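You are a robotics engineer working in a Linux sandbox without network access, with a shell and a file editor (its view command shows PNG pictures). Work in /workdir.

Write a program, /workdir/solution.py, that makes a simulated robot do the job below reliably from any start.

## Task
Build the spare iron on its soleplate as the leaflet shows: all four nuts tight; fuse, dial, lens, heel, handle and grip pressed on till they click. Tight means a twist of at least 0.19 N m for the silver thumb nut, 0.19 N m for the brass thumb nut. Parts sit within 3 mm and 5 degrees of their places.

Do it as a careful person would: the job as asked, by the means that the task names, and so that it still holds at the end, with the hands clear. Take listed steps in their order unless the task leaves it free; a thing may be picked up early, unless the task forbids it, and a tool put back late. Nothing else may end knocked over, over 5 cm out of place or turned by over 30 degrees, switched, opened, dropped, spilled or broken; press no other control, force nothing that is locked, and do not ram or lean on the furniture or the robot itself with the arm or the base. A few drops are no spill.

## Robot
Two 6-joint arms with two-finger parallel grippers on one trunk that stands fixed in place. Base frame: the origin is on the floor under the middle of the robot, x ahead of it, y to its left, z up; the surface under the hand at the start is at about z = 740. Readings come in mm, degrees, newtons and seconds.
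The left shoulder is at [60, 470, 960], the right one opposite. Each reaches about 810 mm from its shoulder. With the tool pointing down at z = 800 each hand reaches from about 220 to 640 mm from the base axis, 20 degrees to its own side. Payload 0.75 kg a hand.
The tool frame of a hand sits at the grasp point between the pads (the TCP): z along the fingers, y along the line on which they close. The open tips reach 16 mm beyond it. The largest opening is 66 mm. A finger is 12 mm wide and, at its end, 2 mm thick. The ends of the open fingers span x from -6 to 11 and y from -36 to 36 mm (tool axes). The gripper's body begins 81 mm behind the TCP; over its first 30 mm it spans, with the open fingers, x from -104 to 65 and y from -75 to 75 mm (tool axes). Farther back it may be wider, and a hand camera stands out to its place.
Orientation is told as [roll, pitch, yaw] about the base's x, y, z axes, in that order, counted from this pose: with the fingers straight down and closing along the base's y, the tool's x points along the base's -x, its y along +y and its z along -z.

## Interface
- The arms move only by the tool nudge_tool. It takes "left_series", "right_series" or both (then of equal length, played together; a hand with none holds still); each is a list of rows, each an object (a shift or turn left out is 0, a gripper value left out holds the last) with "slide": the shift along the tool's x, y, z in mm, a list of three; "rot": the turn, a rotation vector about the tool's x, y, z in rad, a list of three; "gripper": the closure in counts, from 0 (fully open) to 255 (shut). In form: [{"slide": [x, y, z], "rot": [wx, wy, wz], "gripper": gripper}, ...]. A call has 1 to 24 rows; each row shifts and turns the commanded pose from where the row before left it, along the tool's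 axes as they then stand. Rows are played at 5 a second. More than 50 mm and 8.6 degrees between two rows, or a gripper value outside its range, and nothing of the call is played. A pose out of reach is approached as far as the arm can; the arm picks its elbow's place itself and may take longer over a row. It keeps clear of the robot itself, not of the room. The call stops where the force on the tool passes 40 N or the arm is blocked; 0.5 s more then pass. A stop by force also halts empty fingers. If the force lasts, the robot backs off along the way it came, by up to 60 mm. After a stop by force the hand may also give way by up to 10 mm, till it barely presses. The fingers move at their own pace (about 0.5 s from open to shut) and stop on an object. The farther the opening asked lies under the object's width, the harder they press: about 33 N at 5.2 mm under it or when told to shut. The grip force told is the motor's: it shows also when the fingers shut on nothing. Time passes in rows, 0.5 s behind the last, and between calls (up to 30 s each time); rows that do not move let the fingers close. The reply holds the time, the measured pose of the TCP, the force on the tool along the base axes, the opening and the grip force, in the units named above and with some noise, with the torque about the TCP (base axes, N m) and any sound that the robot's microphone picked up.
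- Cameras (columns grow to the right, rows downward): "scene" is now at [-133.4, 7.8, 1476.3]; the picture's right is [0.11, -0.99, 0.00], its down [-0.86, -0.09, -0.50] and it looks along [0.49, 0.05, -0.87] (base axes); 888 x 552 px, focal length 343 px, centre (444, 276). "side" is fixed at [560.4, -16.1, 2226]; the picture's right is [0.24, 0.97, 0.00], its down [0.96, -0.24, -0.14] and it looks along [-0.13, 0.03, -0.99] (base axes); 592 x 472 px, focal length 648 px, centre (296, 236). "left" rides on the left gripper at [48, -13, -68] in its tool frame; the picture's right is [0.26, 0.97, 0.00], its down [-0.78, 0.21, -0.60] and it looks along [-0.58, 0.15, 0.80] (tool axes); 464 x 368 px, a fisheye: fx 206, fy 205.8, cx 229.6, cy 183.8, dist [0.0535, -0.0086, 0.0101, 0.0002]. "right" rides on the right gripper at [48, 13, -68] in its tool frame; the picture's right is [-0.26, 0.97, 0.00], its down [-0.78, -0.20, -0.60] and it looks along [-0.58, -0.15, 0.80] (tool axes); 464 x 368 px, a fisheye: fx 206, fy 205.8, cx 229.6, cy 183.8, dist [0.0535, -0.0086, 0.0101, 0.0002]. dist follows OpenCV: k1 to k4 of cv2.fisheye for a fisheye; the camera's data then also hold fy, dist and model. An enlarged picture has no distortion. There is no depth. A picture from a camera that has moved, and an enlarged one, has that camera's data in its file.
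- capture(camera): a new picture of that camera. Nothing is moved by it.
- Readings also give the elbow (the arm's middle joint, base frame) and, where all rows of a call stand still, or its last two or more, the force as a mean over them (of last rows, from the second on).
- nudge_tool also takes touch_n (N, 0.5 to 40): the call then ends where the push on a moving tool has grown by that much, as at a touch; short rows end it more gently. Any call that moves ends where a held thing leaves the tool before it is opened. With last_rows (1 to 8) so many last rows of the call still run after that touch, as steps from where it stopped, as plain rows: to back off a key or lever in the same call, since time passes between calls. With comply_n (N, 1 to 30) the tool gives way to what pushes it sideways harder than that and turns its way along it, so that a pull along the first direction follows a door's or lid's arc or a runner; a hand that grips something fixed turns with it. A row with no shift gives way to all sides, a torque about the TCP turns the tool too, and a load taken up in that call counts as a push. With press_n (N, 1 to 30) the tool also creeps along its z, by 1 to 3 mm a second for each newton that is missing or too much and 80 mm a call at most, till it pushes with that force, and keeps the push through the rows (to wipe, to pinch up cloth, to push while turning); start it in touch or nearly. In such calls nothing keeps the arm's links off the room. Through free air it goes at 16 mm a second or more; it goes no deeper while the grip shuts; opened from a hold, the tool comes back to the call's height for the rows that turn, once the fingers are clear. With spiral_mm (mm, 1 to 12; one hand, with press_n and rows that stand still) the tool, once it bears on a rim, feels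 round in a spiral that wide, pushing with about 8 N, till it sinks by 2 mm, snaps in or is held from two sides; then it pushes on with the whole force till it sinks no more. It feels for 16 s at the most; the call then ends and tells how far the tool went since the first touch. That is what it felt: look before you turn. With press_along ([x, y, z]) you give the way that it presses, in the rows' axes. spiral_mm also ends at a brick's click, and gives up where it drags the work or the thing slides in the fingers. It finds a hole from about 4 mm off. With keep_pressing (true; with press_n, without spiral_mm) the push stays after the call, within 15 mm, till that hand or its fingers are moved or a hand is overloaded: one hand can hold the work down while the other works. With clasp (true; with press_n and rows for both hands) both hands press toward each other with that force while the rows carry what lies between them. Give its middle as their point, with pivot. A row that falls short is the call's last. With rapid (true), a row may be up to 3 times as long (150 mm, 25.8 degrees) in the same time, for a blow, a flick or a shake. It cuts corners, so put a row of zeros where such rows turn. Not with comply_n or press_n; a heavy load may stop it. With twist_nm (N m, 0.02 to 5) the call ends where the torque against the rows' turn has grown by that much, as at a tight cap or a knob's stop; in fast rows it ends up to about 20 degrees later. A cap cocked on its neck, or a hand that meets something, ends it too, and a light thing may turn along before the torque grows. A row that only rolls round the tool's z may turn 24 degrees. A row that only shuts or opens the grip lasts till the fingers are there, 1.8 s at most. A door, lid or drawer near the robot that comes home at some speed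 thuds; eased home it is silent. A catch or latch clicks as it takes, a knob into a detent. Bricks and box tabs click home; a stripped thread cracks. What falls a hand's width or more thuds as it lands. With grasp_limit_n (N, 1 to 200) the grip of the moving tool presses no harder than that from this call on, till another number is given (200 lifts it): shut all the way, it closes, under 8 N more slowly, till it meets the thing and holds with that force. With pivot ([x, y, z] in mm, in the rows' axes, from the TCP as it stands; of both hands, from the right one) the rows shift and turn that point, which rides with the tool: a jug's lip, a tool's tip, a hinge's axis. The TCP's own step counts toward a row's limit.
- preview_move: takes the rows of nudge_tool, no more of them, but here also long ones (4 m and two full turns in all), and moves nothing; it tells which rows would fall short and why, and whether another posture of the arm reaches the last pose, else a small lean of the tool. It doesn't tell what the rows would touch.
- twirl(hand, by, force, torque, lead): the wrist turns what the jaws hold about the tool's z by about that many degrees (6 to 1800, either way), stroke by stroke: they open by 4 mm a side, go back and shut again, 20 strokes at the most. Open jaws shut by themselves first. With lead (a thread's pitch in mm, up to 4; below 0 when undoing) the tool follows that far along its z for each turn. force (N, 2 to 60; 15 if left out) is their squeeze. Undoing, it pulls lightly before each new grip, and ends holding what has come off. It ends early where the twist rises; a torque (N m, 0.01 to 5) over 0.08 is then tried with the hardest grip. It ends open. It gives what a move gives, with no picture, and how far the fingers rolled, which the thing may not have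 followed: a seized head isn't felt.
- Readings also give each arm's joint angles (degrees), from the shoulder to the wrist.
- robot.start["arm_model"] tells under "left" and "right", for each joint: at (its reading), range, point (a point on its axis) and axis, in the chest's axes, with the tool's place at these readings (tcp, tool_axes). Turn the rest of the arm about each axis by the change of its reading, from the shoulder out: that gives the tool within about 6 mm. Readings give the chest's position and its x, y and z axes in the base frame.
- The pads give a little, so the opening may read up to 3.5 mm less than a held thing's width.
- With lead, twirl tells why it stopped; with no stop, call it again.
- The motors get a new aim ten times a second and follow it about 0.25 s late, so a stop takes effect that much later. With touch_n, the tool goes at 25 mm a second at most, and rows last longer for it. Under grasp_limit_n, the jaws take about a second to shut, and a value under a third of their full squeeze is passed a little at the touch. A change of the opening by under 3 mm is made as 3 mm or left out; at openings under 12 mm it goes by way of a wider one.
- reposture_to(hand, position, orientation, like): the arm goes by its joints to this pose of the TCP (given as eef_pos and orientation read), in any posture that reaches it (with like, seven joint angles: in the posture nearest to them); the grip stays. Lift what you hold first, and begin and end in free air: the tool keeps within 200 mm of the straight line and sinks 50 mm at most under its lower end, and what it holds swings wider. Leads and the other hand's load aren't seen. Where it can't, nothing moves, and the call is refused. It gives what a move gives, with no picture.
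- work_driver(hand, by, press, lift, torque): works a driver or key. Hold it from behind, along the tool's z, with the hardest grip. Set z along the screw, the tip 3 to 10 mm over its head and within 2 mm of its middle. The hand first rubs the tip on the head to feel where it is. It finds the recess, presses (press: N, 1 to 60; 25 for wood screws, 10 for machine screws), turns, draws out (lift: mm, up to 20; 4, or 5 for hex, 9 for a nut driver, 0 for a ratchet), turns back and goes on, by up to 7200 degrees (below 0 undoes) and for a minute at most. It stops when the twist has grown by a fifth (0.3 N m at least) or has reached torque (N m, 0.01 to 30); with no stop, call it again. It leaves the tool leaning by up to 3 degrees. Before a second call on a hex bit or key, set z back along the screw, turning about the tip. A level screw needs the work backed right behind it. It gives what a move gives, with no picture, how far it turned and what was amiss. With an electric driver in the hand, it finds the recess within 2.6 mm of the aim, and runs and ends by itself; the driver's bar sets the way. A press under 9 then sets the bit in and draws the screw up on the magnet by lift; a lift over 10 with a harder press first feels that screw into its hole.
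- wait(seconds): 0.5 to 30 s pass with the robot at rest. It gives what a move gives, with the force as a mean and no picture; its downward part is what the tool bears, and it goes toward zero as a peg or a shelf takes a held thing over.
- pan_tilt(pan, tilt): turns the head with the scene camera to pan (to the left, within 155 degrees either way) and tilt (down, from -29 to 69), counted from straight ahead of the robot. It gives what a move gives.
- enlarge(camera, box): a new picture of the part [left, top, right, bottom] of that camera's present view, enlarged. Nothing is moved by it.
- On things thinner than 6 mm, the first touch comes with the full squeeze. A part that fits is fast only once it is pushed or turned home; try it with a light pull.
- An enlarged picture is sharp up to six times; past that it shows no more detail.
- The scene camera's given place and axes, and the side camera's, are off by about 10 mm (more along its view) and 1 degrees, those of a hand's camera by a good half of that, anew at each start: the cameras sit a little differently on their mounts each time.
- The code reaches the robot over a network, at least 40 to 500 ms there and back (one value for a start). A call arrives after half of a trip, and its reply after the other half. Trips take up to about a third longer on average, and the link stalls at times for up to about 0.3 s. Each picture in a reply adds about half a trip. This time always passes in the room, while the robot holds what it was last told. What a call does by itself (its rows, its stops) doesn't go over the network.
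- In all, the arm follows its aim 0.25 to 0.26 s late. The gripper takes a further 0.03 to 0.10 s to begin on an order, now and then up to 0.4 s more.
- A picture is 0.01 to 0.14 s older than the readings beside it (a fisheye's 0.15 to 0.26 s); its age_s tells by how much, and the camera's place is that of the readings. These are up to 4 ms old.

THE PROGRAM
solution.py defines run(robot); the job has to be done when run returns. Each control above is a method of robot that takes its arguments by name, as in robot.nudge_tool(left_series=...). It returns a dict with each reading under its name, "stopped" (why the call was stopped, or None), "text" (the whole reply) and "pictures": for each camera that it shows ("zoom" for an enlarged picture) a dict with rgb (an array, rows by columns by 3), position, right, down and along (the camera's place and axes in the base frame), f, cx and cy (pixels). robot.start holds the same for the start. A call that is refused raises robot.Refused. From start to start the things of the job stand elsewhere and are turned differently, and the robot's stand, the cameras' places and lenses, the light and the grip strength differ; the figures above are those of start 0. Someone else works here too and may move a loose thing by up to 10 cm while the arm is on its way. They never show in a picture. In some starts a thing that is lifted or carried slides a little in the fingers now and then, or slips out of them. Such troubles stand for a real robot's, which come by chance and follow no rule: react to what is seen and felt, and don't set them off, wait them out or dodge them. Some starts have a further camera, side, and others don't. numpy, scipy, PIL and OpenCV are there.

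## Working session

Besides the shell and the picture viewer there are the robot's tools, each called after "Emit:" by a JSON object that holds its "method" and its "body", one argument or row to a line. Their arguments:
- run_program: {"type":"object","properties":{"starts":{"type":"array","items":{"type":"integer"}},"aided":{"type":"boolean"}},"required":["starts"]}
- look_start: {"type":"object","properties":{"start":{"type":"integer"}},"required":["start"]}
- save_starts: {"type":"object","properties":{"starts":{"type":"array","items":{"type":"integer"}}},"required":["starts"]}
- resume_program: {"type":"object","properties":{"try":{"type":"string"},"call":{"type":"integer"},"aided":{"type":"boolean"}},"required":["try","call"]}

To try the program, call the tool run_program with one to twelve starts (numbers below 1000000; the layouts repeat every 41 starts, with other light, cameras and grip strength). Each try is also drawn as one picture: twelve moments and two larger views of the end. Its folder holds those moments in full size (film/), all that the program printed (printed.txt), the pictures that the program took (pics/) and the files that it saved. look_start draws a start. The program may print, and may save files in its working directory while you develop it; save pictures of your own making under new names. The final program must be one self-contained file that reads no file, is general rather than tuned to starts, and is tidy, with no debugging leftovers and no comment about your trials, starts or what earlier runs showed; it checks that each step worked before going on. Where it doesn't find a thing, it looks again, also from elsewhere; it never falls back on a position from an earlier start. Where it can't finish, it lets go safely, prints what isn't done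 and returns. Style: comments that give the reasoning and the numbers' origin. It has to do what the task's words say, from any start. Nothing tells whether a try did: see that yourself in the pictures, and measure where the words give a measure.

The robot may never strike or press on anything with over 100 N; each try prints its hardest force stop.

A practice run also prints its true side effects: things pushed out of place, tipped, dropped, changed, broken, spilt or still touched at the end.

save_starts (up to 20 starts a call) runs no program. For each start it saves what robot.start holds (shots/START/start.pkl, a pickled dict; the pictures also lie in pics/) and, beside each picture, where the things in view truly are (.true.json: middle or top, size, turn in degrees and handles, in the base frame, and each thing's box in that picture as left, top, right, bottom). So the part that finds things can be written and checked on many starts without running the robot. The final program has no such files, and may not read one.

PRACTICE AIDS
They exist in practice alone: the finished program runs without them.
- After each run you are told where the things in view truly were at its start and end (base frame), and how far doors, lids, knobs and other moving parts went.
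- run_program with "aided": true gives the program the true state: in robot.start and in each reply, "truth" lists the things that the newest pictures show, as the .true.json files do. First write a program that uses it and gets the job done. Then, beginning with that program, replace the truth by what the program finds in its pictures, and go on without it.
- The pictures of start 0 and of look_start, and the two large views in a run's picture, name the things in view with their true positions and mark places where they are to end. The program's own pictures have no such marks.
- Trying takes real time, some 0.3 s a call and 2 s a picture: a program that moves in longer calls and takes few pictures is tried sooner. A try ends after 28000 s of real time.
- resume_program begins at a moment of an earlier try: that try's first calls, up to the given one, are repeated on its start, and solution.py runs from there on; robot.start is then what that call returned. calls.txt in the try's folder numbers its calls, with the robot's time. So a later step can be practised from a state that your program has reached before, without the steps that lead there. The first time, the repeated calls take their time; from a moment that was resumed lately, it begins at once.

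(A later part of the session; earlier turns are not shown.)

```bash
cd /workdir && cat src/40_arm.py
```

```text
# ---------------------------------------------------------------------------------------------------------------------
# The arms. All poses here are true poses in the bench's axes; joint angles are those that the motors read.
# ---------------------------------------------------------------------------------------------------------------------

# Links, from robot.start["arm_model"]: the upper arm is cranked, 300 mm along and 60 mm across.
UPPER_ARM, CRANK, FOREARM, HAND = math.hypot(300, 60), math.atan2(60, 300), 300.0, 199.8
DOWN = np.diag([-1.0, 1.0, -1.0])  # the tool's axes at roll, pitch and yaw 0
# A little inside the real ranges (the shoulder's ends at 70), and away from a straight elbow (11) and wrist (0).
JOINT_RANGE = np.radians([[-120, 120], [-80, 69], [28, 155], [-130, 130], [7, 120], [-171, 171]])
STIFFNESS = np.array([150, 500, 400, 150, 115, 30]) * 1e3  # N mm per radian, from pressing on the table
MOST_LOAD = 12.0  # N: the heaviest part, the pressure plate, weighs about 7, and friction adds to that


def spin(axis, angles):
    """Rotation matrices about y (1) or z (2) for an array of angles."""
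    R = np.zeros((*np.shape(angles), 3, 3))
    i, j = (axis + 1) % 3, (axis + 2) % 3
    R[..., axis, axis] = 1
    R[..., i, i] = R[..., j, j] = np.cos(angles)
    R[..., j, i] = np.sin(angles)
    R[..., i, j] = -R[..., j, i]
    return R


def forward(q):
    """The tool's pose from the shoulder, for one set of joint angles or an array of them."""
    q = np.moveaxis(np.asarray(q), -1, 0)
    waist = spin(2, q[0])
    forearm = waist @ spin(1, q[1] + q[2])
    T = np.zeros((*q.shape[1:], 4, 4))
    T[..., :3, :3] = forearm @ spin(2, q[3]) @ spin(1, q[4]) @ spin(2, q[5])
    T[..., :3, 3] = UPPER_ARM * (waist @ spin(1, q[1] + CRANK))[..., 2] + FOREARM * forearm[..., 2] + HAND * T[..., :3, 2]
    T[..., 3, 3] = 1
    return T


def inverse(T):
    """The joint angles (elbow up, wrist bent down) for poses from the shoulder. Toward a pose that is beyond
    reach the arm stretches till its elbow is 14 degrees from straight."""
    x, y, z = np.moveaxis(T[..., :3, 3] - HAND * T[..., :3, 2], -1, 0)
    bend = np.arccos(np.clip((x * x + y * y + z * z - UPPER_ARM ** 2 - FOREARM ** 2) / (2 * UPPER_ARM * FOREARM), -1, 0.97))
    waist, elbow = np.arctan2(y, x), bend + CRANK
    shoulder = np.arctan2(np.hypot(x, y), z) - np.arctan2(FOREARM * np.sin(bend), UPPER_ARM + FOREARM * np.cos(bend)) - CRANK
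    M = np.swapaxes(spin(2, waist) @ spin(1, shoulder + elbow), -1, -2) @ T[..., :3, :3]
    return np.stack([waist, shoulder, elbow, np.arctan2(M[..., 1, 2], M[..., 0, 2]),
                     np.arccos(np.clip(M[..., 2, 2], -1, 1)), np.arctan2(M[..., 2, 1], -M[..., 2, 0])], -1)


def wrist_radius(q):
    return UPPER_ARM * np.sin(q[..., 1] + CRANK) + FOREARM * np.sin(q[..., 1] + q[..., 2])


def range_left(q):
    """How far (radians) the joint nearest to the end of its range is from it; negative beyond it."""
    return np.minimum(q - JOINT_RANGE[:, 0], JOINT_RANGE[:, 1] - q).min(-1)


def joint_room(q):
    """The same, where the wrist must also clear the trunk: it stays 135 mm ahead of the shoulders, at 100 mm a radian."""
    return np.minimum(range_left(q), (wrist_radius(q) * np.cos(q[..., 0]) - 135) / 100)


def eased(length):
    """Fractions of a way that is so many full rows long: it starts within two rows and stops within three."""
    for n in itertools.count(1):
        k = np.arange(n)
        steps = np.minimum(1, np.minimum((k + 1) / 2, (n - k) / 3))
        if steps.sum() >= length:
            return np.cumsum(steps) / steps.sum()


class Trouble(Exception):
    """A step did not go as planned."""


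class Missing(Trouble):
    """A part is not where it was thought to be."""


class Arm:
    """One arm with its hand camera.

    The readings are some degrees off the true pose. A Kalman filter learns why from every picture of the bench. Its
    state is the offset of each joint, the part of that which changes with posture, the sag of three joints, and small
    errors in the places of the shoulder and of the tool.
    """
    OFFSETS, LOCAL, SAG, SHOULDER, TOOL = slice(0, 6), slice(6, 12), slice(12, 15), slice(15, 21), slice(21, 27)
    LOCAL_SPREAD = np.radians([0.08, 0.1, 0.1, 0.2, 0.2, 0.2])

    def __init__(self, robot, side):
        self.robot, self.side = robot, side
        self.way = 1 if side == "left" else -1
        self.shoulder = shift(60, 470 * self.way, 960)
        self.base = shift(0, 0, -TABLE_Z)  # the robot's base in the bench's axes, once the bench is found
        self.state = np.zeros(27)
        self.covariance = np.diag(np.square([*np.radians([1, 1.3, 1.3, 2.3, 2, 2.3]), *self.LOCAL_SPREAD,
                                             *np.radians([0.7, 0.7, 0.7]), 16, 16, 2, *np.radians([0.15, 0.15, 1]),
                                             0.5, 0.5, 0.5, *np.radians([0.3, 0.3, 0.3])]))
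        self.clicked = False  # whether a click has been heard since this was last reset
        self.read(robot.start)
        self.aim, self.last_seen = self.q.copy(), self.q.copy()
        self.moving = np.ones(6)  # the way each joint was last driven
        self.adrift = False  # whether the robot has changed the commanded pose by itself
        self.load = 0.0  # the weight (N) for which the commands make up
        self.told_mount = self.mount = self.wide = None

    # Where the tool is --------------------------------------------------------------------------------------------

    def read(self, reply):
        told = pose(Rotation.from_euler("xyz", reply[self.side + "_orientation"], degrees=True).as_matrix() @ DOWN,
                    reply[self.side + "_eef_pos"])
        self.q = inverse(inv(self.shoulder) @ told)
        self.width = reply[self.side + "_width"]
        self.force = self.base[:3, :3] @ reply[self.side + "_force"]
        self.torque = self.base[:3, :3] @ reply[self.side + "_torque"]
        self.clicked |= "snap" in reply["text"]
        self.reply = reply

    def nearness(self, q):
        """How much of the posture's own error, as last seen, still holds at q."""
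        return np.exp(-np.linalg.norm((q - self.last_seen) * [1, 1, 1, 0.5, 0.5, 0.3], axis=-1, keepdims=True) / 0.35)

    def joint_errors(self, q, state):
        errors = state[self.OFFSETS] + self.nearness(q) * state[self.LOCAL]
        pitch = q[..., 1] + q[..., 2]
        errors[..., [1, 2, 4]] += state[self.SAG] * np.stack([wrist_radius(q) / 500 - 1, np.sin(pitch) - 1,
                                                              np.sin(pitch + q[..., 4])], -1)
        return errors

    def tool(self, q=None, state=None):
        q, state = self.q if q is None else q, self.state if state is None else state
        return (from_six(state[self.SHOULDER]) @ self.base @ self.shoulder @ forward(q + self.joint_errors(q, state))
                @ from_six(state[self.TOOL]))

    def joints(self, T):
        """The joint angles that put the tool at T (one pose or an array of them)."""
        true = inverse(inv(from_six(self.state[self.SHOULDER]) @ self.base @ self.shoulder) @ T
                       @ inv(from_six(self.state[self.TOOL])))
        return true - self.joint_errors(true - self.joint_errors(true, self.state), self.state)

    def sensitivity(self, point):
        """How the hand's true pose (shift at a point, turn) changes with each number of the filter's state."""
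        back = inv(self.tool())
        moves = [shift(-point) @ self.tool(state=self.state + 1e-5 * e) @ back @ shift(point) for e in np.eye(27)]
        return np.array([six(move) for move in moves]).T / 1e-5

    def uncertainty(self, point):
        """The covariance of the hand's true pose, about a point."""
        keep = np.ones(27)
        keep[self.LOCAL] = near = self.nearness(self.q)[0]
        self.state, self.last_seen = self.state * keep, self.q.copy()
        self.covariance = self.covariance * np.outer(keep, keep)
        self.covariance[self.LOCAL, self.LOCAL] += np.diag(self.LOCAL_SPREAD ** 2) * max(1 - near ** 2, 0.01)
        J = self.sensitivity(point)
        return J @ self.covariance @ J.T

    def learn(self, found, landmark):
        """Takes in the fit of a landmark. It seemed displaced by as much as the hand truly is the other way."""
        J = self.sensitivity(landmark.middle)
        prior = np.linalg.inv(J @ self.covariance @ J.T)
        gain = self.covariance @ J.T @ prior
        self.state = self.state - gain @ found.step
        self.covariance = self.covariance - gain @ (np.linalg.inv(prior) - np.linalg.inv(prior + found.information)) @ gain.T

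    # Looking ------------------------------------------------------------------------------------------------------

    def find_mount(self):
        """Finds where the camera truly sits (up to 20 mm from where it is said to) from the open fingers in its pictures.
        Black fingers need a pale background, so the picture from the start is used too."""
        self.read(self.robot.wait(seconds=0.5))
        views = [View(reply["pictures"][self.side]) for reply in (self.robot.start, self.robot.capture(camera=self.side))]
        self.wide = views[1]
        self.told_mount = views[0].T = views[1].T = inv(self.shoulder @ forward(self.q)) @ self.wide.T
        found = max((locate(views, fingers(self.width), shift(guess), doubt(4, 0.5), tries=1, enough=1, count=500)
                     for guess in itertools.product((-10, 0, 10), repeat=3)), key=lambda candidate: candidate.support)
        self.mount = inv(found.T) @ self.told_mount
        return found.support > 0.4

    def take(self, picture):
        """A view from a picture of this hand's camera, whose told place also gives the newest joint angles."""
        view = View(picture, self.wide.gains)
        self.q = inverse(inv(self.shoulder) @ view.T @ inv(self.told_mount))
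        view.q, view.T = self.q, self.tool() @ self.mount
        return view

    def look(self):
        return self.take(self.robot.capture(camera=self.side)["pictures"][self.side])

    def zoom(self, points, margin=10):
        """An enlarged view of points, at 5.5 pixels to the mm at most: finer than that, knurls hide the outlines."""
        self.wide.T = self.tool() @ self.mount
        p = np.clip(self.wide.project(points), 0, self.wide.size)
        least = self.wide.size[0] * self.wide.f[0] / 5.5 / np.linalg.norm(np.mean(points, 0) - self.wide.T[:3, 3])
        side = float(np.clip(max(np.ptp(p, axis=0).max() + 2 * margin, least), 78, 300))
        low = np.clip((p.min(0) + p.max(0) - side) / 2, 0, self.wide.size - side)
        reply = self.robot.enlarge(camera=self.side, box=[int(b) for b in (*low, *(low + side))])
        return self.take(reply["pictures"]["zoom"])

    def blinds(self):
        """The fingers, as a screen for this hand's pictures."""
        return fingers(self.width), self.tool()

    def sight(self, landmark, views, screens, tries=6, stray=0.0):
        """Fits a landmark to the views and, if they bear it out, corrects the filter and the views' poses by it.
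        It lies loose, and may have strayed by so many mm. The hand then takes its bearings from where it is now."""
        leeway = np.zeros(27)
        leeway[self.SHOULDER] = np.square([stray, stray, 0, 0, 0, stray / 300])
        self.covariance = self.covariance + np.diag(leeway)
        covariance = self.uncertainty(landmark.middle)
        for view in views:
            view.T = self.tool(view.q) @ self.mount
        found = locate(views, landmark, np.eye(4), covariance, [self.blinds(), *screens], tries, count=500)
        note("sight", "", found.support, found.count, found.step[:3], np.degrees(found.step[3:]), found.surprise)
        if found.support < 0.42 or found.count < 60 or found.surprise > 40:
            self.covariance = self.covariance - np.diag(leeway)
            return False
        self.learn(found, landmark)
        for view in views:
            view.T = self.tool(view.q) @ self.mount
        return True

    # Moving -------------------------------------------------------------------------------------------------------

    @staticmethod
    def lag(q, moving=0):
        """How far the command must lead each joint: gravity's sag, and friction the way the joint is moving.
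        Both grow at the shoulder with the arm's reach. Measured by moving each joint to and fro."""
        reach = wrist_radius(q)
        sag = np.radians([0, -0.2 - 0.0025 * reach, -0.35, 0, -0.05, 0])
        return sag + moving * np.radians([0.14, 0.42 + 0.0014 * reach, 0.35, 0.17, 0.25, 0.17])

    @staticmethod
    def give(q, point):
        """How far each joint gives way to a newton that pushes a point of the tool up, and how far (mm) that point."""
        heights = forward(q + 1e-5 * np.eye(7, 6))[:, 2] @ (*point, 1)
        levers = (heights[:6] - heights[6]) / 1e-5
        return levers / STIFFNESS, levers @ (levers / STIFFNESS)

    def command(self, q, moving=0, push=0.0, point=TIP):
        """The angles to command for the joints to be at q, moving one way or the other, and for a push down."""
        return q + self.lag(q, moving) + self.give(q, point)[0] * (self.load - push)

    def play(self, aims, opening=None, **options):
        """Commands the joint angles, a set per row. Returns why the robot stopped, or None."""
        rows, here, longest = [], forward(self.aim), 3 if options.get("rapid") else 1
        for there in forward(np.array(aims)):
            move = inv(here) @ there
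            pieces = math.ceil(max(np.linalg.norm(move[:3, 3]) / 49, np.linalg.norm(vector_of(move)) / rad(8.5), 1e-9) / longest)
            stages = [blend(here, there, k / pieces) for k in range(pieces + 1)]
            for step in (six(inv(a) @ b) for a, b in zip(stages, stages[1:])):
                rows.append({"slide": step[:3].round(4).tolist(), "rot": step[3:].round(7).tolist()})
            here = there
        if opening is not None:
            rows[0]["gripper"] = int(round(255 * (1 - min(opening, OPEN) / OPEN)))
        self.aim = np.array(aims[-1])
        for first in range(0, len(rows), 24):
            self.read(self.robot.nudge_tool(**{self.side + "_series": rows[first:first + 24]}, **options))
            stopped = self.reply["stopped"] or "out of reach" in self.reply["text"] and "a row fell short"
            if stopped:
                self.aim = self.q.copy()
                self.regain_command()
                if "left the tool" in stopped:
                    raise Missing("the part slipped out of the fingers")
                return stopped
        return None

    def place_by_joints(self, aim, **like):
        """An absolute move, after which the commanded pose is known exactly. The rows only ever shift it."""
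        T = self.shoulder @ forward(aim)
        angles = Rotation.from_matrix(T[:3, :3] @ DOWN).as_euler("xyz", degrees=True)
        self.read(self.robot.reposture_to(hand=self.side, position=T[:3, 3].tolist(), orientation=angles.tolist(), **like))
        self.aim, self.adrift = aim, False

    def start_up(self):
        """Parks beside the robot, out of the head camera's view of the bench."""
        self.parked = inverse(inv(self.shoulder) @ pose(DOWN, (230, 520 * self.way, 1050)))
        self.place_by_joints(self.parked)

    def regain_command(self):
        """A stop leaves the commanded pose some mm from the reading. A move to where the tool is sets it anew."""
        try:
            self.place_by_joints(self.command(self.q), like=self.reply[self.side + "_joint angles"])
        except self.robot.Refused:
            self.adrift = True

    def follow(self, path, opening=None, push=0, **options):
        """Follows a path of joint angles, leading them by their lag. A new opening is made before the move."""
        if range_left(np.array(path)).min() < rad(-3.5):
            raise Trouble("a move would leave the arm's reach")
        aims, previous = [] if opening is None else [self.aim], self.q
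        for q in path:
            self.moving = np.where(abs(q - previous) > rad(0.004), np.sign(q - previous), self.moving)
            aims.append(self.command(q, self.moving, push))
            previous = q
        return self.play(aims, opening, **options)

    def timed(self, waypoints, speed, pace=7.3):
        """Rows along waypoints in joint space, at a speed in mm a second and a pace in degrees a row."""
        waypoints = np.array(waypoints)
        poses = forward(waypoints)
        turns = Rotation.from_matrix(np.swapaxes(poses[:-1, :3, :3], 1, 2) @ poses[1:, :3, :3]).magnitude()
        lengths = np.maximum(np.linalg.norm(np.diff(poses[:, :3, 3], axis=0), axis=1) / (speed / 5),
                             np.maximum(turns, abs(np.diff(waypoints, axis=0)).max(1) * 0.7) / rad(pace))
        along = np.concatenate([[0], np.cumsum(lengths + 1e-9)])
        return np.column_stack([np.interp(eased(along[-1]) * along[-1], along, joint) for joint in waypoints.T])

    def line(self, T, speed=100, **options):
        """Goes straight to a pose."""
        here = self.tool()
        return self.follow(self.timed(self.joints(np.array([blend(here, T, t) for t in np.linspace(0, 1, 9)])), speed), **options)

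    def rise(self, height, speed=80):
        return self.line(shift(0, 0, height) @ self.tool(), speed)

    def hoist(self, height):
        """Lifts a load, and learns its weight from how far the tool falls short. False if it does not come up."""
        goal = shift(0, 0, height) @ self.tool()
        stopped = self.line(goal, 80)
        while not stopped and self.offset(goal)[2] < -5 and self.load < MOST_LOAD:
            self.load = min(self.load + (-self.offset(goal)[2] - 2) / self.give(self.q, TIP)[1], MOST_LOAD)
            stopped = self.line(goal, 80)
        note("hoist", "", self.load, self.offset(goal), wrist_radius(self.q), np.hypot(*forward(self.q)[:2, 3]), stopped)
        return not stopped and self.offset(goal)[2] >= -8

    def step(self, T, push=0.0, point=TIP, lead=1.0):
        """One row toward a pose close by, pushing down at a point of the tool with so many newtons. lead is the share
        of the joints' friction that is made up for."""
        q = self.joints(T)
        self.moving = lead * np.clip((q - push * self.give(q, point)[0] - self.q) / rad(0.06), -1, 1)
        return self.play([self.command(q, self.moving, push, point)])

    def offset(self, T, point=TIP):
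        """How far a point of the tool is from where it would be at pose T."""
        return apply(self.tool(), point) - apply(T, point)

    def settle(self, T, point=TIP, within=0.7, rounds=4):
        """Trims the pose sideways. Each small move lands within about 0.8 mm, so it may take a few."""
        for _ in range(rounds):
            off = self.offset(T, point)
            if np.hypot(*off[:2]) < within and abs(off[2]) < 2.5:
                break
            self.step(T)

    def lower(self, T, point=TIP, end=0.0, stride=3.0, push=0.0, search=()):
        """Lets the tool down in strides till it is at the height end above pose T, and returns the height reached.

        Friction in the joints drowns the force reading, so a touch shows only as strides that make no headway. The
        tool then pushes, and slides to each of the sideways shifts in search, till it sinks again or all are tried.
        """
        lowest = height = self.offset(T, point)[2]
        stalls, side = 0, np.zeros(2)
        while height > end + 0.8 and stalls < 2 + (len(search) + 1 if push else 0):
            if stalls < 2:
                stopped = self.step(shift(*side, max(lowest - stride, end) - 1.5 * stalls) @ T)
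            else:
                side = side if stalls == 2 else search[stalls - 3]
                stopped = self.step(shift(*side, min(height, lowest + 1) - 1) @ T, push, point)
            height = self.offset(T, point)[2]
            if stopped:
                break
            stalls = 0 if height < lowest - (0.6 if stalls < 2 else 1.5) else stalls + 1
            lowest = min(lowest, height) if stalls < 3 else lowest
        return height

    def stir(self, T, point, radius, reach):
        """Wiggles a part (of that radius, at a point of the tool) that is caught on an edge, pushing it down with 5 N.
        It is drawn to and fro through its aim in ever new directions, reach mm each way, and twisted by as much."""
        height, beats = self.offset(T, point)[2] - 1.5, 2 * math.pi * (np.arange(18) + 1)
        poses = [shift(0, 0, height) @ shift(rot_z(beat / 26 + reach)[:3, 0] * reach * math.sin(beat / 6))
                 @ turn(UP * reach / max(radius, 50) * math.sin(beat / 9), apply(T, point)) @ T for beat in beats]
        return self.follow(self.joints(np.array(poses)), push=5)

    def relax(self):
        """Commands the pose that the tool has, so that it neither pushes nor creeps."""
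        self.play([self.command(self.q)])

    def grip(self, opening, **options):
        """Opens or shuts the fingers with the arm relaxed."""
        return self.play([self.command(self.q)] * 2, opening, **options)


def pointing(at, heading, lean, roll=0.0):
    """A tool pose whose fingertips are at a point, leaning toward a heading. At roll 0 the camera is underneath."""
    return shift(at) @ rot_z(heading) @ rot_y(-lean) @ pose(DOWN) @ rot_z(roll) @ shift(-TIP)


# ---------------------------------------------------------------------------------------------------------------------
# The head camera
# ---------------------------------------------------------------------------------------------------------------------

def top_view(view, xs, ys, z):
    """The colours that a view shows on a level grid (rows along y), and where it shows any."""
    X, Y = np.meshgrid(xs, ys)
    p = view.project(np.dstack([X, Y, np.full_like(X, z)]))
    return view.colours(p), view.inside(p, 1)


class Head:
    def __init__(self, robot):
        self.robot = robot
        self.wide = self.base = None

    def find_bench(self):
        """Finds the bench, and so the robot's base in the bench's axes. Other head angles are tried if need be."""
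        for pan, tilt in ((0, 50), (0, 42), (12, 52), (-12, 52), (0, 60)):
            self.robot.pan_tilt(pan=pan, tilt=tilt)
            view = self.wide = View(self.robot.capture(camera="scene")["pictures"]["scene"])
            guess = self.rough_bench(view)
            found = locate([view], BENCH, guess, doubt(12, (1, 1, 2.5)), tries=6, enough=0.6, count=600)
            if found.support > 0.4 and found.count > 300:
                # The table is level and its height known; the rest of the fit's pose is the camera's error.
                level = shift(*found.T[:2, 3], TABLE_Z) @ rot_z(math.atan2(found.T[1, 0], found.T[0, 0]))
                view.T, self.base = inv(found.T) @ view.T, inv(level)
                return
        raise Trouble("the jig and its boards are not in sight")

    @staticmethod
    def rough_bench(view, cell=6):
        """Slides and turns the pattern of two wooden boards with the slate jig between them over the table."""
        xs, ys = np.arange(-300, 1300, cell, float), np.arange(-900, 900, cell, float)
        colours, seen = top_view(view, xs, ys, TABLE_Z + BOARD_TOP)
        picture = ((likeness(colours, np.array(WOOD)) - likeness(colours, np.array(SLATE))) * seen).astype(np.float32)
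        half = 85
        X, Y = np.meshgrid(*[np.arange(-half, half + 1) * cell] * 2)
        best = (-np.inf,)
        for yaw in np.radians(np.arange(-180, 180, 3)):
            x, y = X * math.cos(yaw) + Y * math.sin(yaw), Y * math.cos(yaw) - X * math.sin(yaw)
            beyond = np.maximum(abs(abs(x) - 305) - 150, abs(y + 20) - 165)  # distance outside the nearer board
            pattern = (beyond < 0) * 1.0 - (beyond > 0) * (beyond < 30) - (abs(x) < 128) * (abs(y) < 80) * 1.5
            scores = cv2.matchTemplate(picture, pattern.astype(np.float32), cv2.TM_CCORR)
            row, column = np.unravel_index(scores.argmax(), scores.shape)
            best = max(best, (scores[row, column], xs[column + half], ys[row + half], yaw))
        return shift(best[1], best[2], TABLE_Z) @ rot_z(best[3])

    def enlarge(self, middle, width):
        """An enlarged view, so many pixels of the wide one across, about one of its pixels."""
        size = np.minimum(self.wide.size * width / self.wide.size[0], self.wide.size)
        low = np.clip(middle - size / 2, 0, self.wide.size - size)
        reply = self.robot.enlarge(camera="scene", box=[int(b) for b in (*low, *(low + size))])
        view = View(reply["pictures"]["zoom"], self.wide.gains)
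        view.T = self.wide.T
        return view

    def zoom(self, points, margin=8):
        p = self.wide.project(points)
        extent = (np.ptp(p, axis=0) + 2 * margin) / self.wide.size
        return self.enlarge((p.min(0) + p.max(0)) / 2, self.wide.size[0] * max(*extent, 1 / 6))
```

```bash
cd /workdir && cat src/55_grasps.py src/50_room.py
```

```text
# ---------------------------------------------------------------------------------------------------------------------
# How parts are held, and by which arm. The jig lies at the limit of the arms' reach, so the hands have to lean, and
# a part that no single hold takes from where it lies to where it belongs is set down and taken anew on the way.
# ---------------------------------------------------------------------------------------------------------------------

HOVER = 45.0  # how far above a part the hand looks at it
PLAY, LEAST_PLAY = 8.0, 4.0  # how much wider than a part the fingers pass it: as a rule, and where room is short


class Grasp:
    """A tool pose in a part's axes, the part's width there, a cost, and how much higher it may be taken if need be.
    The fingers come straight down, but where one has to get under the part they slide the last so many mm lengthwise."""

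    def __init__(self, T, width, cost, slack, slide=0.0):
        self.T, self.width, self.cost, self.slack, self.slide = T, width, cost, slack, slide


def pinches(at, width, floor, heading=0, cost=0.0, slack=3.0, depth=4.0, leans=(0, 10, 20, 27, 34, 41, 48, 55), slide=0.0):
    """Grasps about a point that lean either way along a heading (degrees) and close across it. The fingertips go past
    the point by depth, or till their lower corner (5 mm from their middle) is at the floor."""
    grasps = []
    for lean in sorted({way * rad(lean) for lean in leans for way in (1, -1)}):
        past = min(depth, (at[2] - floor - 5 * abs(math.sin(lean))) / max(math.cos(lean), 0.1))
        grasps += [Grasp(pointing(at, rad(heading), lean, roll) @ shift(0, 0, past), width, cost, slack, slide)
                   for roll in (0, math.pi)]
    return grasps


def plate_pinches(floor, slack):
    """A plate's sides are parallel behind its middle (x = -10), and taper ahead of it."""
    return [grasp for x, width, cost in ((-12, 55.8, 0), (-28, 56.5, 0.3), (-45, 56.4, 1.2), (3, 54, 0.8))
            for grasp in pinches((x, 0, 3), width, floor, cost=cost, slack=slack, depth=7)]


def wall_pinches():
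    """The skirt is too wide for the hand, and is taken by its wall: at either side, or at the rear. Its long sides do
    not show how far along them the fingers are, so the camera has to be on the side of the nearer end."""
    sides = [grasp for x, y, slope, end, cost in ((-35, 48.9, -1.5, -1, 0.1), (-50, 49.1, 0.5, -1, 0), (-75, 48, 4, -1, 0.8),
                                                  (10, 44.3, -12, 1, 0.3), (28, 39.7, -17, 1, 0.2))
             for way in (1, -1) for grasp in pinches((x, way * y, 17), 5.2, 9, way * slope, cost, depth=8)
             if grasp.T[0, 0] * end > 0]
    for grasp in sides:
        grasp.cost += 3 * max(-grasp.T[2, 0], 0) ** 2  # from underneath, the camera only grazes the wall
    return sides + pinches((-98.2, 0, 17), 5.2, 9, 90, 1.5, depth=8)


class Kind:
    """A kind of part.

    Its twins are the turns that leave it the same, its doubles those that leave its outline much the same, and its
    rests are the ways it can lie. A small part has a body (its sizes along x, y and z, the last negative if it can't be
    taken by its ends) by which it can be held however it lies.
    """

    def __init__(self, name, grasps, turns=1, either_end=False, rests=(), body=None, doubles=(), heavy=False):
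        self.name, self.shape, self.grasps, self.round, self.heavy = name, SHAPES[name], grasps, turns > 2, heavy
        self.spots = SPOTS.get(name, ())
        self.doubles = [turn(np.radians(double), self.shape.middle) for double in doubles]
        ends = [np.eye(4)] + [turn((0, math.pi, 0), self.shape.middle)] * either_end
        self.twins = np.array([rot_z(2 * math.pi * k / turns) @ end for k in range(turns) for end in ends])
        self.rests = [shift(0, 0, -apply(R, self.shape.points)[:, 2].min()) @ R for R in (np.eye(4), *rests)]
        self.leeway = []  # turns out of a rest from which it falls back into that rest
        for rest, axis in itertools.product(self.rests[1:] if body else (), range(3)):
            if abs(rest[2, axis]) < 0.1 and body[axis] > 0:
                heading = math.degrees(math.atan2(rest[1, axis], rest[0, axis])) + 90
                self.grasps += [Grasp(inv(rest) @ grasp.T, grasp.width, 1.0, grasp.slack) for grasp in pinches(
                    apply(rest, (0, 0, abs(body[2]) / 2)), body[axis], 1.5, heading, slack=2.0, depth=2)]


def on_side(axis, degrees=90):
    return turn(rad(degrees) * np.eye(3)[axis])


KINDS = {kind.name: kind for kind in (
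    # The thin plates lie on rails, which lets the fingertips reach below them.
    Kind("element", plate_pinches(-2.5, 3.4)),
    Kind("insulator", plate_pinches(-2.5, 3.4)),
    # Where its sides are out of reach, the pressure plate is taken by the rim of its pocket, 5.6 mm high.
    Kind("pressure plate", plate_pinches(1.0, 3.0) + pinches((-10, 0, 11), 33, 8.6, 90, 3.5, 0.7)
         + pinches((-10, 0, 11), 38.6, 8.6, 0, 3.5, 0.7), heavy=True),
    Kind("silver nut", pinches((0, 0, 5.5), 24.7, 1.5), 24, True, [on_side(1)], (24.7, 24.7, 11)),
    # Only 6 mm lie between the terminal block's place and the plates, so across its width it is best held high up.
    Kind("terminal block", pinches((0, 0, 7), 48, 2, cost=0.2) + pinches((0, 0, 10), 18, 7.5, 90, 0.6, 1.5), 2,
         rests=[on_side(1), on_side(0)], body=(18, 48, -14)),
    # The thermostat's lowest 5.6 mm go into its pocket.
    Kind("thermostat", pinches((0, 0, 11.5), 31.8, 7, slack=2.0) + pinches((0, 0, 11.5), 25.6, 7, 90, slack=2.0), 2,
         rests=[on_side(1), on_side(0)], body=(25.6, 31.8, -15.8)),
    Kind("spacer", pinches((0, 0, 8.5), 16, 3, depth=2.5), 24, True, [on_side(1)], (16, 16, 17)),
    Kind("fuse", pinches((0, 0, 7), 23.7, 2, depth=2) + pinches((0, 0, 7), 13.7, 2, 90, depth=2), 2,
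         rests=[on_side(1), on_side(0), on_side(1, 180)], body=(13.7, 23.7, 13.8),
         doubles=[(0, angle, 0) for angle in (0, 90, 180, 270)]),
    Kind("skirt", wall_pinches()),
    Kind("hood", [grasp for x, width, cost in ((-22, 56, 0), (-45, 57, 0.6), (-5, 55.5, 0.4))
                  for grasp in pinches((x, 0, 22), width, 15, cost=cost, depth=6)]),
    Kind("brass nut", pinches((0, 0, 5.5), 24.7, 1.5), 24, True, [on_side(1)], (24.7, 24.7, 11)),
    # The heel is taken by its lug, by the top of its plate, or by the plate's edges.
    Kind("heel", pinches((-1, 0, 5), 36, 1.2) + pinches((-23.3, 0, 40), 6.6, 25, 90, 1.0, depth=7, slide=25)
         + pinches((-23.3, 0, 32), 53, -20, 0, 9, depth=9, leans=range(72, 140, 8)),
         rests=[on_side(1, 56.9), on_side(1, -90)]),
    Kind("lens", pinches((0, 0, 5.5), 14, 1.2, slack=2.0, depth=1.5), 24, rests=[on_side(1), on_side(1, 180)],
         body=(14, 14, 13), doubles=[(0, 0, 0), (0, 180, 0)]),
    Kind("dial", [grasp for heading in range(0, 180, 15) for grasp in pinches((0, 0, 6), 39.4, 1.5, heading)],
         doubles=[(0, 0, angle) for angle in range(0, 360, 4)]),
    Kind("handle", [grasp for x, width, cost in ((-12, 33.2, 0), (-27, 33.2, 0.3)) for grasp in pinches(
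        (x, 0, 46.4), width, 38, cost=cost, depth=7)]),
    Kind("grip", [grasp for x, width, cost in ((-23, 33.4, 0), (-45, 34, 0.8), (0, 33, 0.8)) for grasp in pinches(
        (x, 0, 4), width, -1.0, cost=cost, slack=2.0, depth=6)]))}
# The heel can't stand. Set down on its lower edge, it leans over onto its lug, 57 degrees from upright.
del KINDS["heel"].rests[0]
KINDS["heel"].leeway = [turn((0, -rad(angle), 0), np.array([-20, 0, -47.5])) for angle in (15, 30, 45)]


def strain(arm, poses, above, reserve=2.5):
    """A cost for holding the tool at poses, and a height above them: for leaning, and for joints near their limits.
    Plans keep some degrees in reserve, for the part that does not sit in the hand just as planned."""
    room = np.minimum(joint_room(arm.joints(poses)), joint_room(arm.joints(shift(0, 0, above) @ poses)))
    lean = np.arccos(np.clip(-poses[..., 2, 2], -1, 1))
    cost = 0.6 * (lean / rad(45)) ** 2 + 1.5 * np.maximum(1 - room / rad(15), 0) ** 2
    return np.where((room > rad(reserve - 1)) & (lean < rad(64 - reserve)), cost, np.inf)


def overload(arm, poses):
    """A cost for the torque on the shoulder with the pressure plate in the hand. By the links' weights it goes with
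    this sum of the wrist's and the tool's reach, and near 1300 mm the shoulder can hold the arm but no longer raise it."""
    q = arm.joints(poses)
    return (np.maximum(1.15 * wrist_radius(q) + np.linalg.norm(forward(q)[..., :2, 3], axis=-1) - 1170, 0) / 60) ** 2


def needed_rise(room, poses, width, allowed):
    """How much higher than the poses the hand has to stay, with its fingers opened round a part of that width, and a
    cost for that. Rather than rise by more than is allowed, the hand makes do with the least of room."""
    roomy = np.maximum(0.5 - room.hand_gap(poses, min(width + PLAY, OPEN)), 0)
    if np.all(roomy <= allowed):
        return roomy, 0.15 * roomy
    snug = np.maximum(0.5 - room.hand_gap(poses, width + LEAST_PLAY, 1), allowed)
    return np.minimum(roomy, snug), np.where(roomy > allowed, 2 + 0.15 * snug, 0.15 * roomy)


def skew_between(A, B):
    """The degrees between two poses."""
    return math.degrees(np.linalg.norm(vector_of(inv(A) @ B)))


def berth(grasp, skew):
    """The room that a part takes up between fingers that are so many degrees askew to it."""
    return grasp.width + 0.45 * skew


class Station:
    """A pose at which a part is taken or left, with the cost of doing so for each arm, grasp and twin. The pose may be
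    askew to that in which the part lies: the fingers turn it as they shut, or it topples when they open."""

    def __init__(self, kind, T, arms, above, lying=None):
        self.kind, self.T, self.skew = kind, T, 0 if lying is None else skew_between(T, lying)
        self.poses = (T @ kind.twins)[None] @ np.array([grasp.T for grasp in kind.grasps])[:, None]
        self.costs = np.full((len(arms), *self.poses.shape[:2]), np.inf)
        # The fingers must point down and, unless one slides under the part, close along a fairly level line.
        sliding = np.array([[grasp.slide > 0] for grasp in kind.grasps])
        fair = (-self.poses[..., 2, 2] > 0.45) & (sliding | (abs(self.poses[..., 2, 1]) < 0.6))
        for costs, arm in zip(self.costs, arms):
            costs[fair] = strain(arm, self.poses[fair], above) + 0.08 * self.skew
            if kind.heavy:
                costs[fair] += overload(arm, self.poses[fair])

    def check(self, room, drop=None, lying=None):
        """Rules out what collides. A part may be taken higher by its grasp's slack, and let go of higher by drop."""
        itself = Room([(self.kind.shape, self.T if lying is None else lying)])
        for index, grasp in enumerate(self.kind.grasps):
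            tried = np.isfinite(self.costs[:, index]).any(0)
            if tried.any():
                poses, allowed = self.poses[index, tried], grasp.slack if drop is None else drop
                width = berth(grasp, 0 if lying is None else self.skew)
                rises, costs = needed_rise(room, poses, width, allowed)
                good = (rises <= allowed) & (itself.hand_gap(poses @ shift(0, 0, -grasp.slide), min(width + PLAY, OPEN), 0) > -3)
                self.costs[:, index, tried] += np.where(good & (width < OPEN - LEAST_PLAY), costs, np.inf)
        return self

    def avoid(self, tried):
        """Makes the grasps dearer that are much like one of the poses tried."""
        for T in tried:
            near = np.linalg.norm(self.poses[..., :3, :] @ (*TIP, 1) - apply(T, TIP), axis=-1) < 9
            self.costs += near * (abs(self.poses[..., :3, 1] @ T[:3, 1]) > 0.9) * (0.5 + (self.poses[..., :3, 2] @ T[:3, 2] > 0.97))
        return self


# Places to set a part down, in zones: before the jig, where both arms reach, and on either board.
ZONES = ([[(x + dx, y) for y in (-165, -190, -135) for dx in (0, -20, 20)] for x in (0, -60, 60, -110, 110)]
         + [[(way * x, y) for x in xs for y in (-110, -60, -10, -140, 40)] for way in (1, -1) for xs in ((230, 270), (340, 390, 520))])


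def resting_places(kind, room):
    """Poses on free, flat ground: for each rest, heading and zone the first that is."""
    for rest in kind.rests:
        spread = kind.round and abs(rest[2, 2]) > 0.99
        for heading in np.radians([0] if spread else range(0, 360 // (2 if len(kind.twins) == 2 and rest[2, 2] > 0.99 else 1), 20)):
            lying = rot_z(heading) @ rest
            footprint = apply(lying, kind.shape.cloud(6.0)) - apply(lying, kind.shape.middle)
            for zone in ZONES:
                for x, y in zone:
                    points = footprint + (x, y, 0)
                    level = room.top(points, 12).max()
                    if level < 9 and room.bottom(points, 12).min() > level - 0.5:
                        yield shift(*((x, y) - apply(lying, kind.shape.middle)[:2]), level) @ lying
                        break


def releases(kind, T):
    """The poses in which a part can be let go of so as to lie at T."""
    def lowest(S):
        return apply(S, kind.shape.points)[:, 2].min()

    return [T] + [T @ leeway for leeway in kind.leeway if lowest(T @ leeway) > lowest(T) - 0.5]


class Route:
    """The first leg of a part's way: the arm, its grasp, the turn that the shutting fingers give the part, the tool's
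    pose in the part's axes after that, and the resting place that the part is taken to, unless that is its home."""

    def __init__(self, cost, arm, grasp, part, starts, target):
        start = min(starts, key=lambda station: station.costs[arm, grasp].min())
        self.cost, self.arm, self.grasp, self.target = cost, arm, part.kind.grasps[grasp], target
        self.skew, self.width = inv(part.T) @ start.T, berth(self.grasp, start.skew)
        self.hold = part.kind.twins[start.costs[arm, grasp].argmin()] @ self.grasp.T


def plan(part, arms, room, tried, goal=None):
    """The cheapest way for a part to a goal (a station), over up to three stops, or just up. None if there is none.
    It keeps away from tool poses that were tried before."""
    kind, stop_cost = part.kind, 3.0  # every regrasp takes time and can fail
    holding = np.array([grasp.cost for grasp in kind.grasps])
    last = np.zeros((len(arms), len(holding))) if goal is None else goal.costs.min(2)
    starts, stops, checked = [], None, set()

    def least(stations):
        return np.min([station.costs.min(2) for station in stations], 0)

    def best(onward):
        return np.unravel_index((first + onward).argmin(), first.shape)

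    for skews in ((0,), (15, -15, 30, -30)) if np.isfinite(last).any() else ():
        starts += [Station(kind, turn(rad(skew) * UP, part.middle()) @ part.T, arms, HOVER, part.T).check(room, lying=part.T)
                   .avoid(tried) for skew in skews]
        first = least(starts) + holding
        if (first + last).min() < first.min() + last.min() + stop_cost:
            return Route((first + last).min(), *best(last), part, starts, None)
        if stops is None:
            stops = [[Station(kind, T, arms, HOVER, rest) for T in releases(kind, rest)] for rest in resting_places(kind, room)]
            takes, leaves = (np.reshape([least(stop[:count]) for stop in stops], (-1, *last.shape)) for count in (1, None))
        while True:
            # onward[arm, grasp] is the cost of the rest of the way while holding the part so; via is the next stop.
            onward, via, holds = last, np.full(last.shape, -1), None
            for _ in range(3 if stops else 0):
                taking = (takes + holding + onward).reshape(len(stops), -1)
                holds, through = taking.argmin(1), leaves + taking.min(1)[:, None, None] + stop_cost
                via, onward = np.where(through.min(0) < onward, through.argmin(0), via), np.minimum(onward, through.min(0))
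            if not np.isfinite((first + onward).min()):
                break
            hold, way = best(onward), []
            while via[hold] >= 0 and len(way) < 4:
                way.append(via[hold])
                hold = np.unravel_index(holds[way[-1]], last.shape)
            if checked.issuperset(way):
                return Route((first + onward).min(), *best(onward), part, starts, stops[way[0]][0].T if way else None)
            # Collisions take long to check, so only stops that would be used are checked.
            for k in set(way) - checked:
                leaves[k], takes[k] = least([station.check(room) for station in stops[k]]), least(stops[k][:1])
                checked.add(k)
    return None


# ---------------------------------------------------------------------------------------------------------------------
# Keeping clear of things
# ---------------------------------------------------------------------------------------------------------------------

def near_and_far(shape):
    """A finger's points: close-set near its tip, sparse behind."""
    near, far = shape.cloud(2.0), shape.cloud(7.0)
    return near[near[:, 2] > -10], far[far[:, 2] <= -10]


FINGER_POINTS = [near_and_far(shape) for shape in FINGERS]
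# The rail, the camera, the housing opposite it, the motor and the wrist, from the task's figures and from pictures.
BODY_POINTS = np.vstack([shape.cloud(14.0) for shape in (
    box(-19, 19, -75, 75, -99, -72), box(35, 66, -28, 28, -92, -58), box(-104, -45, -23, 23, -135, -83),
    box(-45, 35, -30, 30, -140, -95), box(-38, 38, -35, 35, -235, -140))])


class Room:
    """A map of how high things stand on the table, in cells of 1 mm."""
    LOW, SIZE = np.array([-720, -330]), np.array([1440, 820])

    def __init__(self, items, ground=None):
        if ground is None:
            self.heights = np.full(self.SIZE, -1, np.float32)  # no place to put things, beyond the table's edges
            (left, right), (front, back) = self.cells(np.reshape(TABLE, (2, 2)).T)
            self.heights[left:right, front:back] = 0
        else:
            self.heights = ground.heights.copy()
        for shape, T in items:
            points = apply(T, shape.cloud(1.5 if shape.radius < 150 else 4.0))
            cells = np.array(self.cells(points))
            low, high = cells.min(1), cells.max(1) + 1
            layer = np.full(high - low + 8, -1, np.float32)
            np.maximum.at(layer, tuple(cells - low[:, None] + 4), points[:, 2])
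            layer = cv2.morphologyEx(layer, cv2.MORPH_CLOSE, np.ones((3, 3) if shape.radius < 150 else (7, 7), np.uint8))
            area = self.heights[low[0]:high[0], low[1]:high[1]]
            np.maximum(area, layer[4:-4, 4:-4], out=area)
        self.grown, self.shrunk = {}, {}

    def cells(self, points):
        return tuple(np.clip(np.rint(points[..., k] - self.LOW[k]).astype(np.intp), 0, self.SIZE[k] - 1) for k in (0, 1))

    def top(self, points, margin):
        """The greatest height within so many mm of each point."""
        if margin not in self.grown:
            form = cv2.MORPH_ELLIPSE if margin < 7 else cv2.MORPH_RECT
            self.grown[margin] = cv2.dilate(self.heights, cv2.getStructuringElement(form, (2 * margin + 1,) * 2))
        return self.grown[margin][self.cells(points)]

    def bottom(self, points, margin):
        """The least height within so many mm of each point."""
        if margin not in self.shrunk:
            self.shrunk[margin] = cv2.erode(self.heights, np.ones((2 * margin + 1,) * 2, np.uint8))
        return self.shrunk[margin][self.cells(points)]

    def is_flat(self, points, margin):
        return self.top(points, margin).max() - self.bottom(points, margin).min() < 0.5

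    def gap(self, poses, points, margin):
        """For each pose, how far the lowest of the points stays above whatever is within the margin of it."""
        W = np.swapaxes(poses[..., :3, :3].astype(np.float32) @ points.T.astype(np.float32), -1, -2) + poses[..., None, :3, 3]
        return (W[..., 2] - self.top(W, margin)).min(-1)

    def hand_gap(self, poses, width, margin=2):
        """The same for the hand. Parts behind the fingertips are less well known and get more room."""
        gaps = [self.gap(poses, BODY_POINTS, max(margin, 8)) - 5]
        for (near, far), way in zip(FINGER_POINTS, (1, -1)):
            out = np.array([0, way * width / 2, 0])
            gaps += [self.gap(poses, near + out, margin), self.gap(poses, far + out, max(margin, 3)) - 2]
        return np.min(gaps, 0)


def raised(arm, q, level):
    """The joint angles with the fingertips lifted to a level by the shoulder, an arc that is always within reach."""
    q = q.copy()
    for _ in range(3):
        rise = max(level - apply(arm.tool(q), TIP)[2], 0) / max(wrist_radius(q), 250)
        q[[1, 4]] += -rise, rise * math.cos(q[3])
        q = np.clip(q, *JOINT_RANGE.T)
    return q


def way_to(arm, goal, room, load, opening):
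    """Joint angles on the way to a goal, as low as is safe. load holds a carried thing's points (tool's axes)."""
    best = (-np.inf,)
    for level in (0, 80, 110, 140, 180, 230, 290):
        waypoints = [arm.q, raised(arm, arm.q, level), raised(arm, goal, level), goal]
        poses = arm.tool(arm.timed(waypoints, 60))
        gaps = room.hand_gap(poses, opening, 8)
        if load is not None:
            gaps = np.minimum(gaps, room.gap(poses, load, 8))
        # Near its ends the way may come as close to things as the ends themselves do.
        tips = poses[:, :3, 3]
        wanted = np.minimum.reduce([gaps[end] + 0.4 * np.linalg.norm(tips - tips[end], axis=1) for end in (0, -1)]).clip(max=25)
        spare = (gaps - wanted).min()
        if spare > best[0] + 1:
            best = spare, waypoints
        if spare > -1:
            break
    return best[1]


def travel(arm, goal, room, load=None, opening=None, speed=230):
    """Goes by the joints to the goal's angles."""
    stopped = arm.follow(arm.timed(way_to(arm, goal, room, load, arm.width if opening is None else opening), speed), opening)
    if stopped and "force" in stopped:
        raise Trouble(f"the arm was stopped on its way ({stopped})")
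    if stopped or arm.adrift or abs(arm.q - goal).max() > rad(1.8):
        arm.regain_command()
        if arm.follow(arm.timed(way_to(arm, goal, room, load, arm.width), speed / 3)):
            raise Trouble("the arm does not get to where it is sent")


def stances(arm, point, distance, leans=(0, 15, 30, 42), above=rad(12)):
    """Tool poses from which the camera sees a point at a distance, just past the fingertips, and their joint angles."""
    sight = apply(arm.mount @ rot_x(above), (0, 0, distance))
    poses = np.array([pointing((0, 0, 0), rad(heading), rad(lean), rad(roll)) for lean in leans
                      for heading in range(0, 360, 15) for roll in ((0, 90, 180, 270) if lean else (0,))])
    poses[:, :3, 3] = point - poses[:, :3, :3] @ sight
    q = arm.joints(poses)
    within = joint_room(q) > 0
    return poses[within], q[within]
```

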